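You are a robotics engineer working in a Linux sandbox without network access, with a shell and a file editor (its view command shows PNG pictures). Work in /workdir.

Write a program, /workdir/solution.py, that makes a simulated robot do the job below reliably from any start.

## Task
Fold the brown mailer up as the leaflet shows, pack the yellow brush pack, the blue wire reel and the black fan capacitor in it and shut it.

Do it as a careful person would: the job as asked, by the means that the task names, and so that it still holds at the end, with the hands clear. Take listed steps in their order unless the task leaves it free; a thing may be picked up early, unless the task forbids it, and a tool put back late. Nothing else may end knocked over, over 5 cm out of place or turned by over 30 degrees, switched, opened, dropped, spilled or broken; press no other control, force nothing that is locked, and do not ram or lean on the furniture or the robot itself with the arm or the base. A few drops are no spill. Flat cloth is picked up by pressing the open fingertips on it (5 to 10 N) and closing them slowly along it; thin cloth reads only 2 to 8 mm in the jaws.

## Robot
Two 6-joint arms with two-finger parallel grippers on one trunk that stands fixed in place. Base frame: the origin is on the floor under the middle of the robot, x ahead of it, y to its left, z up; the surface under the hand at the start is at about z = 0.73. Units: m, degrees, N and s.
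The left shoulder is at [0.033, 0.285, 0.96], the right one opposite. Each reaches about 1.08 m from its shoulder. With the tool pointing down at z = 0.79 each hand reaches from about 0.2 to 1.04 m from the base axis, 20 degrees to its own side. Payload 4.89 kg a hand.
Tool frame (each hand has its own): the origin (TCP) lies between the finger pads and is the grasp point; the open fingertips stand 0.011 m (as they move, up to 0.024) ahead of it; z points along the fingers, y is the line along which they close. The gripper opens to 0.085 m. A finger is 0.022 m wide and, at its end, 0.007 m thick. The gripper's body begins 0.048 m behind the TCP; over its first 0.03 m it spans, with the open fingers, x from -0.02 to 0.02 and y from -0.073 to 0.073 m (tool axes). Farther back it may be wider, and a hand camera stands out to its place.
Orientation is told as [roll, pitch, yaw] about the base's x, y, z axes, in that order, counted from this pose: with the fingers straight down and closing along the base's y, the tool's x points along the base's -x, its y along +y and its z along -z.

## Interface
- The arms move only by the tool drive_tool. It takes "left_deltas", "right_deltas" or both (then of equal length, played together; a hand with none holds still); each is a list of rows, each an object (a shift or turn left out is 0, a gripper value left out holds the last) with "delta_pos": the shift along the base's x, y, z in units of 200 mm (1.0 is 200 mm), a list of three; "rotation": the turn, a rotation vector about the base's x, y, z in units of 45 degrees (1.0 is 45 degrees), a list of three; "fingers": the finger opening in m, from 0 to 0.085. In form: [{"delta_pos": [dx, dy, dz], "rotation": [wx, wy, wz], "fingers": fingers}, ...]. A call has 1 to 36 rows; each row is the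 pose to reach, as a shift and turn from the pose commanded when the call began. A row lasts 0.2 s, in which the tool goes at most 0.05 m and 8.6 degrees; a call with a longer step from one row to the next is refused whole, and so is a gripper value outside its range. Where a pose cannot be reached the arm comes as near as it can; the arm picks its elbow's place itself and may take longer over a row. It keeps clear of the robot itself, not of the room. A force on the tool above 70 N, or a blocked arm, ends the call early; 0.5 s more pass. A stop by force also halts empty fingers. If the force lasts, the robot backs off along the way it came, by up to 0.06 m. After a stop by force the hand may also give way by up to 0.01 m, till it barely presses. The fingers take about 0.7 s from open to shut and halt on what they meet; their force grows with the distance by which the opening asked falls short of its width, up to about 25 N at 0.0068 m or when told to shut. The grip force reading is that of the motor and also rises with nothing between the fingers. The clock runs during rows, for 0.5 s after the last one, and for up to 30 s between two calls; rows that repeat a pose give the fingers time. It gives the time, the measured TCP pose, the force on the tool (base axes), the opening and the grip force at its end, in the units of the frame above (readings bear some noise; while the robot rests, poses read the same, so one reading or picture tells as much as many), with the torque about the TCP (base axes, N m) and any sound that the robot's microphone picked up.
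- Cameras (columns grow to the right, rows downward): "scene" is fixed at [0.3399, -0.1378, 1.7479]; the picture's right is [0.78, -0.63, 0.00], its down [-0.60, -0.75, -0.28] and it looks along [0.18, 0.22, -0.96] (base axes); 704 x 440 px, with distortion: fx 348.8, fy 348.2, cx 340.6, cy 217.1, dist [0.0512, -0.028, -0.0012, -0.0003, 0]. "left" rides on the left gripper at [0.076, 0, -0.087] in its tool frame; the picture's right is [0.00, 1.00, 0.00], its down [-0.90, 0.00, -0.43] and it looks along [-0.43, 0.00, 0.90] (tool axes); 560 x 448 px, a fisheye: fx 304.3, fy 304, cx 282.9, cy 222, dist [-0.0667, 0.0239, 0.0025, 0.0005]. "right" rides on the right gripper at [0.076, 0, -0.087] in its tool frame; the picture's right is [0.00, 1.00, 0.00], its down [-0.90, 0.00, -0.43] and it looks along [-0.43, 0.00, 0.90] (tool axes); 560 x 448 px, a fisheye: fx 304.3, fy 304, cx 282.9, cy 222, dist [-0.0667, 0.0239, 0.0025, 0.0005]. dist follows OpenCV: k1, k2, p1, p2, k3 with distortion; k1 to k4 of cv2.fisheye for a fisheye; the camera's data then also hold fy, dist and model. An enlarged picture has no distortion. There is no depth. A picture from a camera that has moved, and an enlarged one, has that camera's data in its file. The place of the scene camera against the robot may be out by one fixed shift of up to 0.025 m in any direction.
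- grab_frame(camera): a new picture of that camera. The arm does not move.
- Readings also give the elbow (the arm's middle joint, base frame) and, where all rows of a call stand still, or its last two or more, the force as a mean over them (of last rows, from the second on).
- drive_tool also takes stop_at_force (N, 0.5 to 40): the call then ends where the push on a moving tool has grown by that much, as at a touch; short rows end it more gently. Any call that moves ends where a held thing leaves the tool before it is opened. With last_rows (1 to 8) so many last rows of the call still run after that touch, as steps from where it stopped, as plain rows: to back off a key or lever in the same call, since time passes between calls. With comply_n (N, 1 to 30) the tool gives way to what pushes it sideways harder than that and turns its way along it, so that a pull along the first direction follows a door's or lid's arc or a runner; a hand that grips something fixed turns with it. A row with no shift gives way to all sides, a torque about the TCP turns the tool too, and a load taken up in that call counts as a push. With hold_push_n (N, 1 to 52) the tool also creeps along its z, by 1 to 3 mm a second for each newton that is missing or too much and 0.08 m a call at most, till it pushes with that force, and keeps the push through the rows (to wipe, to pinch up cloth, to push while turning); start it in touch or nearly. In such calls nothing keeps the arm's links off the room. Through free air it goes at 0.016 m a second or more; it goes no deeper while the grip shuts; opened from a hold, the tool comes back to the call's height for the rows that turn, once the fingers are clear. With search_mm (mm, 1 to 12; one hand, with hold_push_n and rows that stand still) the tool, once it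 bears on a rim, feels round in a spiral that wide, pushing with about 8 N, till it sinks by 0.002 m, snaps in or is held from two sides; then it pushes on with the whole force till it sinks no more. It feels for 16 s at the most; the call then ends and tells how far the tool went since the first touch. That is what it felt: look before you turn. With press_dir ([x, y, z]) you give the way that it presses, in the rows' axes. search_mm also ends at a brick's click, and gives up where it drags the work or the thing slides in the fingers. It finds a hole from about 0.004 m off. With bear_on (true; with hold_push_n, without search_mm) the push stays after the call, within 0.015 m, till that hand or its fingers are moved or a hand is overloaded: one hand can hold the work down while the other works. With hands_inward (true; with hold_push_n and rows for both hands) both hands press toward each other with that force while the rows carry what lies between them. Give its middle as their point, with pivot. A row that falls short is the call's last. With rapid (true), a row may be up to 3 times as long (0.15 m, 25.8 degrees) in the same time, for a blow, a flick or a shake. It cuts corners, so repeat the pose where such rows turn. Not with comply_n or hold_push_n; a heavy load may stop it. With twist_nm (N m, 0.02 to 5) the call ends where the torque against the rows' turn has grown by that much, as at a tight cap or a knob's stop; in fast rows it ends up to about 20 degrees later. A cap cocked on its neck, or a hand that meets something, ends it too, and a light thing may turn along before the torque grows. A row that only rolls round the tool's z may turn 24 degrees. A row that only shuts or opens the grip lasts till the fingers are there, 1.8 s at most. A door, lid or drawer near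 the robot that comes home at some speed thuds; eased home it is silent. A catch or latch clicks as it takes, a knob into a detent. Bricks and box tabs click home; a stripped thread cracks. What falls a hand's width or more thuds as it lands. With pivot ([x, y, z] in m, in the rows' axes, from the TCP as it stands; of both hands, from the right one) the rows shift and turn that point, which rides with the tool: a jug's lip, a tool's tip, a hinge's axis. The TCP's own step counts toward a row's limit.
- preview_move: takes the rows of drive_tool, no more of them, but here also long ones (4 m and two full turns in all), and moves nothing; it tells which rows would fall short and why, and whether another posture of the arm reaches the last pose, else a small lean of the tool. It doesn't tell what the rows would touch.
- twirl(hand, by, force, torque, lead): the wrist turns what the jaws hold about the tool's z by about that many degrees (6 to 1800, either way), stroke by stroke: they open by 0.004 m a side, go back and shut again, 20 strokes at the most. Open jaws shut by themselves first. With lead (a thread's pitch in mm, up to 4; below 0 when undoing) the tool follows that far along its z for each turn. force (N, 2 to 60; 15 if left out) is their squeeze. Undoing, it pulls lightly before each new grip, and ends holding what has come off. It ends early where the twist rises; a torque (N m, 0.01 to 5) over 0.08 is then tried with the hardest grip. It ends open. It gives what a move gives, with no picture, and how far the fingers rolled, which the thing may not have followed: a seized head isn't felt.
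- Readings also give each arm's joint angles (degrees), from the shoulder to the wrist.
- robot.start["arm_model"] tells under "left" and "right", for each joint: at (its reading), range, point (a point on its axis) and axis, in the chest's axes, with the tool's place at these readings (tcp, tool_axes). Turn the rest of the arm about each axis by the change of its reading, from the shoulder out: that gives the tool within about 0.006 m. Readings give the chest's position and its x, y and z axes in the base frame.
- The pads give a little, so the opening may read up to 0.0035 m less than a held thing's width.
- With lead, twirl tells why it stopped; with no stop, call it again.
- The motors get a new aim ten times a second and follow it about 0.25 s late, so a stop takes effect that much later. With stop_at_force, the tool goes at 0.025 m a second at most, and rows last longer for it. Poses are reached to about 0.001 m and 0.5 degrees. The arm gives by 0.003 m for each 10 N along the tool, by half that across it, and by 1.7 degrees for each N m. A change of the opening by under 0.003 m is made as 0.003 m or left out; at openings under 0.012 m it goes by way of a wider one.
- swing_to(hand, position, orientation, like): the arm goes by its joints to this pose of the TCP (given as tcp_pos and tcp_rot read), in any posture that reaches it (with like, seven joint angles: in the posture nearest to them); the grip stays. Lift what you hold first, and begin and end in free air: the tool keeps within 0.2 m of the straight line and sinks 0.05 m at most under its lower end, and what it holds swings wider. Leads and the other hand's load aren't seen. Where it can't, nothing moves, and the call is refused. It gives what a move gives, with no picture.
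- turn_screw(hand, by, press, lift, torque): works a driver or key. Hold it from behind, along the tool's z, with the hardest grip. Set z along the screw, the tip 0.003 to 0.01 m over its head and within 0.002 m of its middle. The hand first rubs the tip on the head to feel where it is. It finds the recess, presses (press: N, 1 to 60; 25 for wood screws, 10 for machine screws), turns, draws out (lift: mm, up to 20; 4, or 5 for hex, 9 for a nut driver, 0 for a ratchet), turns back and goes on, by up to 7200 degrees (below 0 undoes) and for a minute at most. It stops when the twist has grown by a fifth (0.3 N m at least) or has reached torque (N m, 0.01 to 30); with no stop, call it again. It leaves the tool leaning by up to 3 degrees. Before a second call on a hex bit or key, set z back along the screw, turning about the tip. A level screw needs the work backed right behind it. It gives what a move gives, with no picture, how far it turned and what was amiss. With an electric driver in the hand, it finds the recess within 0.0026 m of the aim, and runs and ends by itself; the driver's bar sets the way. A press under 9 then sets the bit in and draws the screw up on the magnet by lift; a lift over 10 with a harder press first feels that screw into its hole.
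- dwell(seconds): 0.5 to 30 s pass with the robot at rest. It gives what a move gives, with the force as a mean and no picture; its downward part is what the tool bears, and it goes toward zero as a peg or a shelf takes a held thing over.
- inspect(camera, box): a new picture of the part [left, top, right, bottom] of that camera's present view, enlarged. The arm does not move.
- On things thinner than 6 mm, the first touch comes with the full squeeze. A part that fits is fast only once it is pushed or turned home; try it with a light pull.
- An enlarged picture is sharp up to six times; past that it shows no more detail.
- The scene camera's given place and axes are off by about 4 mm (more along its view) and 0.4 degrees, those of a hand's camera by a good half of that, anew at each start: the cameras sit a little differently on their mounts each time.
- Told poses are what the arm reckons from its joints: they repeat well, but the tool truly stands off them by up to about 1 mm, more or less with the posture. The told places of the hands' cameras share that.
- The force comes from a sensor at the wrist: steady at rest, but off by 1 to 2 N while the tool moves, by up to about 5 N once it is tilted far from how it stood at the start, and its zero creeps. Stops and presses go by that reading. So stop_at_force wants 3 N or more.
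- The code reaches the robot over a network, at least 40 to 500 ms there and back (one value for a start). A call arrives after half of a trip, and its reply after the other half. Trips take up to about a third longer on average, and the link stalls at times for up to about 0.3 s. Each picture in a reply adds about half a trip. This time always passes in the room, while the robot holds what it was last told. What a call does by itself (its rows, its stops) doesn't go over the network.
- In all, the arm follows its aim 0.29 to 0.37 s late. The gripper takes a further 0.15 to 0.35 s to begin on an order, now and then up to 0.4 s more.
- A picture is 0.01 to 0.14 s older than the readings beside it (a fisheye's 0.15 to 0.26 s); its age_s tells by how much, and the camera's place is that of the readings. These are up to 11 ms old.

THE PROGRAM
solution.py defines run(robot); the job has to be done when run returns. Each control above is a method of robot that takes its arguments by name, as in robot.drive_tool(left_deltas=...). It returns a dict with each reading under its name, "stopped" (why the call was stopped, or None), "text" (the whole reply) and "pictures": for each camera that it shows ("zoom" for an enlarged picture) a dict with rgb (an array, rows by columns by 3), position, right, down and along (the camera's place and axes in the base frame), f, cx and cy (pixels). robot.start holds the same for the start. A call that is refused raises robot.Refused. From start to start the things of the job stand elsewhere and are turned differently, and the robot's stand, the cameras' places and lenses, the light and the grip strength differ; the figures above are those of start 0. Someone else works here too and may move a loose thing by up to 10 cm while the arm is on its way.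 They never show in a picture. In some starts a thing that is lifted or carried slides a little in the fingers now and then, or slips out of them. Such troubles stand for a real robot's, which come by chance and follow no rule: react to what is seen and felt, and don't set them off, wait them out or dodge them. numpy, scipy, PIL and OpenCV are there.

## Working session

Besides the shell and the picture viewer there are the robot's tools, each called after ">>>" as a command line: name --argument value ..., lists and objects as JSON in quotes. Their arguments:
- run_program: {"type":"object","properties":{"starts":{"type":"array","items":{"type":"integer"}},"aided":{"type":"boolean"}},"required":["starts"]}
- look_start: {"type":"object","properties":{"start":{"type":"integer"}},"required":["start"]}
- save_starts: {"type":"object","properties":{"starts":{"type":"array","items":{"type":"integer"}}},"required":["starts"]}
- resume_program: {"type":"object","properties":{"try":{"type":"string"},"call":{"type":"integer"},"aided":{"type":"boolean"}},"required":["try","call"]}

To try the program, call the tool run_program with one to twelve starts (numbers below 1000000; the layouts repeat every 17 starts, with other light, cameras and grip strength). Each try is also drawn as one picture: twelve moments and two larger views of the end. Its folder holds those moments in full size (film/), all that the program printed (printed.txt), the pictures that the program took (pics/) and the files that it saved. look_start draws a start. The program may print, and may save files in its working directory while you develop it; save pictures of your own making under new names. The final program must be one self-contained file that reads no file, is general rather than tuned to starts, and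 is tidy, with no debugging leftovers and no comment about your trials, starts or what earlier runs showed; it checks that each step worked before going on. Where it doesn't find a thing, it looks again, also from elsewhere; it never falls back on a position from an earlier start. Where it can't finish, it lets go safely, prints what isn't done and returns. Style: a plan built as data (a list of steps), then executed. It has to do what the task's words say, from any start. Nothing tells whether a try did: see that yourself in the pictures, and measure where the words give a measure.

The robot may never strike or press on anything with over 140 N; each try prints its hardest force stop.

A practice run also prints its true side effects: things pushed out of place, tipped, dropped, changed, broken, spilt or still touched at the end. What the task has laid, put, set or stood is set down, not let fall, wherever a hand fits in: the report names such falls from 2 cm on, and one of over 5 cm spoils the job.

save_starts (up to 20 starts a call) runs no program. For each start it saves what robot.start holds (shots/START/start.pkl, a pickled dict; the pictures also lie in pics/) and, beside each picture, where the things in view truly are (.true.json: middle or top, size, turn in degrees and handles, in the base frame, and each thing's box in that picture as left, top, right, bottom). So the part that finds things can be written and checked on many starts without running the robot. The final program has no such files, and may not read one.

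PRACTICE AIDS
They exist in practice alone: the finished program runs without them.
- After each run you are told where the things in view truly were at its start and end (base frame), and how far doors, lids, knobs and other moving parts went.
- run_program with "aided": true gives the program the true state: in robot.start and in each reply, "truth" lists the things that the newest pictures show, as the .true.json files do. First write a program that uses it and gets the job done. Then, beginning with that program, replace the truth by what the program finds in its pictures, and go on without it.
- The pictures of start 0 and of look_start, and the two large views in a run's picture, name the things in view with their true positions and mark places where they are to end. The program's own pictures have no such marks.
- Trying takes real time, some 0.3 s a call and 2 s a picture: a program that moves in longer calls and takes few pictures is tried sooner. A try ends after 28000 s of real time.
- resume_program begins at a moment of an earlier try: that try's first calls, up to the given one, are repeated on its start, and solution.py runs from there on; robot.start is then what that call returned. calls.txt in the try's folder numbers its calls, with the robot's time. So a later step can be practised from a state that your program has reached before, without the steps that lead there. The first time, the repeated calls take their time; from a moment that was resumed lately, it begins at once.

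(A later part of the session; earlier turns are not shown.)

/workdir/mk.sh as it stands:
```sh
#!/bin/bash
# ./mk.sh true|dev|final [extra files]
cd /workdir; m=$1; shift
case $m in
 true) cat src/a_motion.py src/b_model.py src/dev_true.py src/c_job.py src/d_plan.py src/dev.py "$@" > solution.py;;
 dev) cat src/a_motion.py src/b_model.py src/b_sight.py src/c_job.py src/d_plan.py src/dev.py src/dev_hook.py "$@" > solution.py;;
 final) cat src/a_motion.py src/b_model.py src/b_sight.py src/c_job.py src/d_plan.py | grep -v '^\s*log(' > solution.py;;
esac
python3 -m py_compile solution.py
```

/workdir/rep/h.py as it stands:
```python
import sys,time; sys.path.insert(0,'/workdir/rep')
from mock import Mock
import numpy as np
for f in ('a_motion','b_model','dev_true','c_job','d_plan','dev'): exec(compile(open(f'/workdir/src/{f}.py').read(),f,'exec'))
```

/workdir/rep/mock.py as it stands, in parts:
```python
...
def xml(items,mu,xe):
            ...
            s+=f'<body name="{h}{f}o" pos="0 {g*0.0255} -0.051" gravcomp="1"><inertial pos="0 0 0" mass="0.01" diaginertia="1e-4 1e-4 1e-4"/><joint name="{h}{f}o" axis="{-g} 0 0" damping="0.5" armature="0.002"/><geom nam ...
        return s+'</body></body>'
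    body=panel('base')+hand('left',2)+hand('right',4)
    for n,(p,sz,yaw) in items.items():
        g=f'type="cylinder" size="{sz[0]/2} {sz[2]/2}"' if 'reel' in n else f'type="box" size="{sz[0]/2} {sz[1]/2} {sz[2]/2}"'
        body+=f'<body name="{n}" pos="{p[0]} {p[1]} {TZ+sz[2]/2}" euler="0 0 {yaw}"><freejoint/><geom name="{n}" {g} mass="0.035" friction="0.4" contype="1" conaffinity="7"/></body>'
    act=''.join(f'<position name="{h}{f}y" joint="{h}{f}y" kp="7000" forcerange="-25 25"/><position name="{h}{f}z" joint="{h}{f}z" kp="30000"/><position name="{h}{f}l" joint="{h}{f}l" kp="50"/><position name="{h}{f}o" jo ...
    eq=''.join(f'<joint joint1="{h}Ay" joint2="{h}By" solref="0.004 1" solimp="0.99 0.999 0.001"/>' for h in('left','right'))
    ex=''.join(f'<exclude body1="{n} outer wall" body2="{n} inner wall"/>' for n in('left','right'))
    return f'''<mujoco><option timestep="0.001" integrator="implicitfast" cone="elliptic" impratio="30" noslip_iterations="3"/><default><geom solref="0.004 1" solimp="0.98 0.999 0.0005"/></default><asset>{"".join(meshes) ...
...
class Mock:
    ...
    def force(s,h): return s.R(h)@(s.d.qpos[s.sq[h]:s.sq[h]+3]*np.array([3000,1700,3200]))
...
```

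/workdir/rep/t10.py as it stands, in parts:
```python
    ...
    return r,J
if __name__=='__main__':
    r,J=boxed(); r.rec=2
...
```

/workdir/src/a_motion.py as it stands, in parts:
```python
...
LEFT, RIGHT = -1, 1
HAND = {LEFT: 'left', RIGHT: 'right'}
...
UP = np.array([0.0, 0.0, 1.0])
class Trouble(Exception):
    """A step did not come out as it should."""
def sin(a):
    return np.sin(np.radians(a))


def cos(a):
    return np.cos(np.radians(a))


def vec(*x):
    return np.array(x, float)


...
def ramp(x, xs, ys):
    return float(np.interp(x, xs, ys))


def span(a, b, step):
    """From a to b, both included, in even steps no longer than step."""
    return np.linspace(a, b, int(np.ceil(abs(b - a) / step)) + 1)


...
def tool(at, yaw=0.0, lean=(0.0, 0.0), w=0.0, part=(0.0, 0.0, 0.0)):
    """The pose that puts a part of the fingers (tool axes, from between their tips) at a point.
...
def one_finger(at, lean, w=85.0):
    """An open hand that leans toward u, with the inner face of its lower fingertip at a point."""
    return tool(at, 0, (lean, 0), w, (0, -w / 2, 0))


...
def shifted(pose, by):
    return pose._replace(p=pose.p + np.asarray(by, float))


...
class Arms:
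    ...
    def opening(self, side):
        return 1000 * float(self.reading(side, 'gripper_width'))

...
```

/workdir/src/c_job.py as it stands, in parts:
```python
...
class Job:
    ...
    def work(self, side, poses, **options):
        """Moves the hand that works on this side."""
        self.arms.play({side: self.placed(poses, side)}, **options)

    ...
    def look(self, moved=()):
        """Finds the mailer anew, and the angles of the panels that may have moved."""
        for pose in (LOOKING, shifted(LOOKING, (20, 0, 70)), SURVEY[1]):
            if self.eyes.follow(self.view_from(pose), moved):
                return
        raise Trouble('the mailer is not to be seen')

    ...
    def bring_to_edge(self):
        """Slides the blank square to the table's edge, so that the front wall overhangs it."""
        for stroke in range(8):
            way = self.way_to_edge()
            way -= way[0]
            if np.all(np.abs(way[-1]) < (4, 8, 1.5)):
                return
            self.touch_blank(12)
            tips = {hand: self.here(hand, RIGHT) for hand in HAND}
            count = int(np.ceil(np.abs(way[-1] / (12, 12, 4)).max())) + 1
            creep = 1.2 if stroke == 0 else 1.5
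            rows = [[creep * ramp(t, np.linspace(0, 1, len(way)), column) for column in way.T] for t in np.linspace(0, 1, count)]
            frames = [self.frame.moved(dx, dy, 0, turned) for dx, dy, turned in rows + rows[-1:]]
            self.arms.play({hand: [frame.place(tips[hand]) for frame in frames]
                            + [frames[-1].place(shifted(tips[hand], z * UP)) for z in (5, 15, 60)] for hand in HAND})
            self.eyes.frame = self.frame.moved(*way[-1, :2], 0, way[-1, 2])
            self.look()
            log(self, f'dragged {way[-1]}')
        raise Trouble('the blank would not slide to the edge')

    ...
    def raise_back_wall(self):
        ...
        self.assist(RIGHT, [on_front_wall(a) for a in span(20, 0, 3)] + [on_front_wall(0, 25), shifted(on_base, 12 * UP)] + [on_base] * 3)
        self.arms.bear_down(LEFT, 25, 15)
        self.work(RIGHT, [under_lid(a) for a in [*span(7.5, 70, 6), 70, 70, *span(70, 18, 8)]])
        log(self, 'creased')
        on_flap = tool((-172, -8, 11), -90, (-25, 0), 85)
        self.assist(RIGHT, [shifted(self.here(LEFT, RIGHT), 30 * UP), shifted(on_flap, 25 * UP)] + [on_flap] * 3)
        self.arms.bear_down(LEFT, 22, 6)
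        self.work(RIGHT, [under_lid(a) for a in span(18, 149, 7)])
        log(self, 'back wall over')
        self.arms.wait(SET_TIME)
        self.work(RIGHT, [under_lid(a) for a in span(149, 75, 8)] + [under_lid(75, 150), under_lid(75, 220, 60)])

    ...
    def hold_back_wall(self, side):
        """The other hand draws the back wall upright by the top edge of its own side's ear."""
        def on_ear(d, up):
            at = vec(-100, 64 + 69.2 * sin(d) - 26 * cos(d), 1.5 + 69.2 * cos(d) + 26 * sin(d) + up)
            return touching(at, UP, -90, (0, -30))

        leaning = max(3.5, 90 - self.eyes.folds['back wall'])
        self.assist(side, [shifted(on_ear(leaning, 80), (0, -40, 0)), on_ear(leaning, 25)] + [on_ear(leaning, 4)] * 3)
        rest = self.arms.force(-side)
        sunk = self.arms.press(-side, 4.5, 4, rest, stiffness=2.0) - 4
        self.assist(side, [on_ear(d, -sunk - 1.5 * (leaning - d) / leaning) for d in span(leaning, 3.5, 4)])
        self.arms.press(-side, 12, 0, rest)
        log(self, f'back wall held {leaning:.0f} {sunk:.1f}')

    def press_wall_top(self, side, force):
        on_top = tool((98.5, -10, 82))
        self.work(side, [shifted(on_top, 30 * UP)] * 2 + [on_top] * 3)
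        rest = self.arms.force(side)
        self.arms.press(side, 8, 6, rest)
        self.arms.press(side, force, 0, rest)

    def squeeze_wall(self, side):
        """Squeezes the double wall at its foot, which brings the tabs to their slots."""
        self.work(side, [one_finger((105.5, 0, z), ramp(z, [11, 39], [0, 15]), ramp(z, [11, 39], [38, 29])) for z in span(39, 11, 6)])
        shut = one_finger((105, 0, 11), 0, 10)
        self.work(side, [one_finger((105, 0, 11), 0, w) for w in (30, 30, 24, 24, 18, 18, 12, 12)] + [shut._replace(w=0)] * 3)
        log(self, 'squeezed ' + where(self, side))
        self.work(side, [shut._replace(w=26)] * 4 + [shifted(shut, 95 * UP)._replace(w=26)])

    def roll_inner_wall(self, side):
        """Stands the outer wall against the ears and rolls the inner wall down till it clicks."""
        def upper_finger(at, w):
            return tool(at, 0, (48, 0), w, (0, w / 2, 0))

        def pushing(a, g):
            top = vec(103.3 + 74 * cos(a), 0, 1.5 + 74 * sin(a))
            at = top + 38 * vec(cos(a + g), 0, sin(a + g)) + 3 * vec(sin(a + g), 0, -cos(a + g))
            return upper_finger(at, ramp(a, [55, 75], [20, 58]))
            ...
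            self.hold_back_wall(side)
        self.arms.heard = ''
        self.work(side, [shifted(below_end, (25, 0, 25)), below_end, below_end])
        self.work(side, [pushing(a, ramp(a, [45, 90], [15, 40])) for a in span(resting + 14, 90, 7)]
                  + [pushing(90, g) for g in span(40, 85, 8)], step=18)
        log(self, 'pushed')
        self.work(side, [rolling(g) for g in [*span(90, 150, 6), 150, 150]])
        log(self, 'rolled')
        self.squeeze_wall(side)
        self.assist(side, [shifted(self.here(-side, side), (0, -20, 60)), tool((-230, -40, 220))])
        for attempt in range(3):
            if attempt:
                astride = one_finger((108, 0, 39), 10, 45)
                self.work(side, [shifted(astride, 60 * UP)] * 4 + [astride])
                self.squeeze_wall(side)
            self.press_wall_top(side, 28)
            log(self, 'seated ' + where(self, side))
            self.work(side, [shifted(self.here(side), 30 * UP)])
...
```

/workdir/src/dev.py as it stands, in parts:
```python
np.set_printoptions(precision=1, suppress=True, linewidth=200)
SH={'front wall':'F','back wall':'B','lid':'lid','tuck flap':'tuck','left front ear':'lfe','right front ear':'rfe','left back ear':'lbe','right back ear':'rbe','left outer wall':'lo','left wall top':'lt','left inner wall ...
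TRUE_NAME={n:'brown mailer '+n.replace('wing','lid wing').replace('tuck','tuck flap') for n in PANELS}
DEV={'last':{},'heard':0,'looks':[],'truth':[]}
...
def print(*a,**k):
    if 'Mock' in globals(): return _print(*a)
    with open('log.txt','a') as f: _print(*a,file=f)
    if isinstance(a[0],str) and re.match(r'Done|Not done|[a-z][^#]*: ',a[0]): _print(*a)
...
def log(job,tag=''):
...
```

```bash
cd /workdir && python3 - <<'EOF'
p='src/c_job.py'; s=open(p).read()
a=s.index("    def roll_inner_wall"); b=s.index("        self.squeeze_wall(side)\n        self.assist")
s=s[:a]+'''    def way_to_stand_wall(self, side):
        """Pushes the outer wall up against the ears, with the inner wall lying over the box."""
        def upper_finger(at, w):
            return tool(at, 0, (48, 0), w, (0, w / 2, 0))

        def pushing(a, g):
            top = vec(103.3 + 74 * cos(a), 0, 1.5 + 74 * sin(a))
            at = top + 38 * vec(cos(a + g), 0, sin(a + g)) + 3 * vec(sin(a + g), 0, -cos(a + g))
            return upper_finger(at, ramp(a, [55, 75], [20, 58]))

        resting, *creases = (self.eyes.folds[f'{HAND[side]} {name}'] for name in ('outer wall', 'wall top', 'inner wall'))
        if sum(creases) < 35:
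            below_end = upper_finger((119 + 154 * cos(resting), 0, 154 * sin(resting) - 28), 20)
            way = [shifted(below_end, (35, -10, 130)), shifted(below_end, (25, 0, 25)), below_end, below_end]
            way += [pushing(a, ramp(a, [45, 90], [15, 40])) for a in span(resting + 14, 90, 7)]
            return way + [pushing(90, g) for g in span(40, 85, 8)]
        way = [one_finger((u, 0, z), 48, 80) for u, z in ((270, 150), (250, 32), (150, 26), (125, 36), (108, 40))]
        return way + [pushing(90, 85)] * 2

    def roll_inner_wall(self, side):
        """Stands the outer wall against the ears and rolls the inner wall down till it clicks."""
        def rolling(g):
            half = (180 - g) / 2
            return one_finger((104.8, 0, 40 - 4 * sin(half)), half, 72 * sin(half) + 9.6 * cos(half))

        way = self.way_to_stand_wall(side)
        self.work(side, way[:1])
        if -side in self.clicked:
            self.press_wall_top(-side, 20)
        else:
            self.hold_back_wall(side)
        self.arms.heard = ''
        self.work(side, way[1:], step=18)
        log(self, 'pushed')
        rest = self.arms.force(side)
        for first, last in (90, 120), (120, 150):
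            self.work(side, [rolling(g) for g in [*span(first, last, 6), last]])
            log(self, 'rolled')
            if (self.arms.force(side) - rest)[2] > 18:
                self.work(side, [rolling(g) for g in span(last, 90, 10)])
                raise Trouble('the inner wall jams')
'''+s[b:]
open(p,'w').write(s)
EOF
cd rep; cat > t13.py <<'EOF'
from h import *
def half(side=RIGHT,a0=41,top=0,inner=0,B=66,told=None,mu=0.8):
    n=HAND[side]; o=HAND[-side]
    FO={'front wall':139,'back wall':138,'left front ear':154,'right front ear':154,'left back ear':154,'right back ear':154,'left outer wall':90,'right outer wall':90}
    AN={'front wall':82,'back wall':B,'left front ear':90,'right front ear':90,'left back ear':90,'right back ear':90,f'{n} outer wall':a0,f'{o} outer wall':41,f'{n} wall top':top,f'{n} inner wall':inner}
    if top: FO[f'{n} wall top']=60; FO[f'{n} inner wall']=min(120,inner*1.8)
    r=Mock(c=(0.53,0.0),yaw=-90,folds=FO,angles=AN,mu=mu)
    for k in (f'{n} outer wall',f'{n} wall top',f'{n} inner wall'): r.th0[r.names.index(k)]=AN[k]+(3 if 'outer' in k else 0)
    J=Job(r); log(J,'job'); J.look(); DEV['last'].clear()
    if told: J.eyes.folds['back wall']+=told
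    _r=r.report; r.report=lambda:'; '.join(x for x in _r().split('; ') if re.search('palm|foll|link|coup|camera|table',x))
    for k in ('lid','tuck flap','left lid wing','right lid wing'): SH.pop(k,0)
    return r,J
if __name__=='__main__':
  for kw in (dict(),dict(a0=48,top=20,inner=25),dict(a0=50,top=25,inner=50),dict(a0=45,top=35,inner=80),dict(told=5),dict(told=-4)):
    print(kw); r,J=half(**kw)
    try: J.roll_inner_wall(RIGHT)
    except Trouble as e: print(e); log(J,'fail')
EOF
python3 t13.py | grep -v '^ *$' | cut -c1-200
```

```text
{}
12 #8 back wall held 24 2.2: F=82 B=87 lfe=90 rfe=90 lbe=90 rbe=90 lo=41 ro=41 | 530 0 -90 L[0 -3 11] 
18 #9 pushed: rfe=92 lbe=94 ro=90 rt=68 ri=10 | 530 2 -91 L[0 -1 10] R[3 -1 3] 
       r followerA / r inner wall 0
20 #10 rolled: rt=81 ri=34 | 530 2 -91 L[0 -2 10] R[2 0 7] 
22 #11 rolled: rfe=89 ri=65 | 530 2 -91 L[0 -3 10] R[-2 0 5] 
26 #13 squeezed tip[98.8  0.4 10.9] w9.2: F=84 lbe=92 rt=90 ri=90 | 531 1 -90 L[0 -2 9] 
    ! sound: click
       r linkB / r outer wall 2
36 #19 seated tip[ 98.5 -10.2  74.9] w0.0: B=85 | 531 1 -90 R[0 -1 27] 
{'a0': 48, 'top': 20, 'inner': 25}
12 #8 back wall held 24 2.2: F=82 B=87 lfe=90 rfe=90 lbe=90 rbe=90 lo=41 ro=48 rt=20 ri=23 | 530 0 -90 L[0 -3 11] 
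16 #9 pushed: ro=90 rt=45 ri=41 | 530 0 -90 L[0 -3 11] 
18 #10 rolled: rfe=92 rt=65 ri=53 | 530 0 -90 L[0 -3 11] R[1 0 4] 
20 #11 rolled: rfe=90 rt=75 ri=73 | 530 1 -90 L[0 -3 10] R[0 0 4] 
24 #13 squeezed tip[98.4  0.6 10.6] w9.3: F=84 lbe=93 rt=89 ri=91 | 531 2 -90 L[0 -2 9] R[-3 2 -1] 
    ! sound: click
       r linkB / r outer wall 2
34 #19 seated tip[ 98.5 -10.   74.9] w0.0: B=84 | 531 2 -90 R[0 0 27] 
{'a0': 50, 'top': 25, 'inner': 50}
12 #8 back wall held 24 2.2: F=82 B=87 lfe=90 rfe=90 lbe=90 rbe=90 lo=41 ro=50 rt=25 ri=50 | 530 0 -90 L[0 -3 11] 
16 #9 pushed: ro=88 rt=32 ri=58 | 530 1 -90 L[0 -3 11] 
18 #10 rolled: ro=90 rt=47 ri=75 | 530 1 -90 L[0 -3 10] 
20 #11 rolled: rt=57 ri=92 | 530 1 -90 L[0 -3 10] R[0 0 3] 
24 #13 squeezed tip[98.7  0.5 10. ] w9.3: lbe=93 rt=88 | 531 1 -90 L[0 -2 9] R[-3 2 -3] 
    ! sound: click
       r linkB / r outer wall 2
33 #18 seated tip[ 99.  -10.   75.1] w0.0: B=84 ri=90 | 531 1 -90 R[1 0 26] 
{'a0': 45, 'top': 35, 'inner': 80}
12 #8 back wall held 24 2.2: F=82 B=87 lfe=90 rfe=90 lbe=90 rbe=90 lo=41 ro=45 rt=34 ri=74 | 530 0 -90 L[0 -3 11] 
16 #9 pushed: ro=88 ri=77 | 530 1 -90 L[0 -3 10] 
18 #10 rolled: lbe=94 ro=86 rt=38 ri=87 | 530 2 -91 L[0 -3 9] 
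20 #11 rolled: ro=89 rt=48 ri=103 | 531 2 -91 L[0 -2 9] 
24 #13 squeezed tip[98.8  0.4 11. ] w9.2: F=85 B=89 lbe=92 rt=90 ri=90 | 532 1 -90 L[0 -2 9] 
    ! sound: click
       r linkB / r outer wall 1
34 #19 seated tip[ 98.2 -10.   74.9] w0.0: B=85 | 532 1 -90 R[-1 0 27] 
{'told': 5}
12 #9 back wall held 19 -0.1: F=82 B=81 lfe=90 rfe=90 lbe=90 rbe=90 lo=41 ro=41 | 530 0 -90 L[0 -3 11] 
18 #10 pushed: rfe=102 lbe=92 rbe=102 ro=92 rt=66 ri=10 | 530 2 -90 L[0 -2 10] R[1 0 4] 
       r followerA / r inner wall 0
20 #11 rolled: rfe=96 rbe=96 rt=74 ri=41 | 530 2 -91 L[0 -3 10] R[2 0 7] 
22 #12 rolled: rfe=89 rbe=89 ro=89 ri=73 | 530 2 -91 L[0 -3 10] R[-1 0 5] 
27 #14 squeezed tip[98.9  0.6 10.5] w9.3: F=84 B=84 rt=88 ri=92 | 531 1 -91 L[0 -2 8] R[-2 2 -1] 
    ! sound: click
       r linkB / r outer wall 3
36 #20 seated tip[98.3 -9.8 74.9] w0.0: rt=90 ri=90 | 531 1 -91 R[0 1 27] 
{'told': -4}
13 #9 back wall held 28 4.1: F=82 B=91 lfe=90 rfe=90 lbe=90 rbe=90 lo=41 ro=41 | 530 0 -90 L[0 -3 11] 
19 #10 pushed: lbe=96 ro=87 rt=73 ri=9 | 530 3 -91 L[0 -1 10] R[0 0 3] 
       r followerA / r inner wall 0
21 #11 rolled: rt=79 ri=38 | 530 3 -91 L[-1 -1 10] R[1 0 6] 
23 #12 rolled: rt=75 ri=74 | 530 3 -91 L[0 -1 10] R[-2 0 5] 
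27 #14 squeezed tip[95.2  0.9 11.3] w20.6: lbe=92 ro=89 ri=96 | 530 -1 -90 L[3 -2 10] R[-8 3 0] 
    ! sound: click
       r linkB / r outer wall 4
the right hand found nothing to press on
38 #21 fail: lbe=88 rt=71 ri=102 | 516 -5 -90  
       r linkB / r outer wall 1; r inner wall / r linkA 24
```

```bash
cd /workdir && python3 - <<'EOF'
p='src/c_job.py'; s=open(p).read()
s=s.replace("""        self.work(side, [shut._replace(w=26)] * 4 + [shifted(shut, 95 * UP)._replace(w=26)])
""","""        thickness = self.arms.opening(side)
        loose = shut._replace(w=min(85.0, thickness + 17))
        self.work(side, [loose] * 4 + [shifted(loose, 95 * UP)])
        if thickness > 15:
            raise Trouble('the inner wall does not come down')
""")
s=s.replace("leaning = max(3.5, 90 - self.eyes.folds['back wall'])","leaning = max(4.5, 90 - self.eyes.folds['back wall'])").replace("span(leaning, 3.5, 4)","span(leaning, 4.5, 4)")
open(p,'w').write(s)
EOF
./mk.sh true
```

```text
(no output)
```

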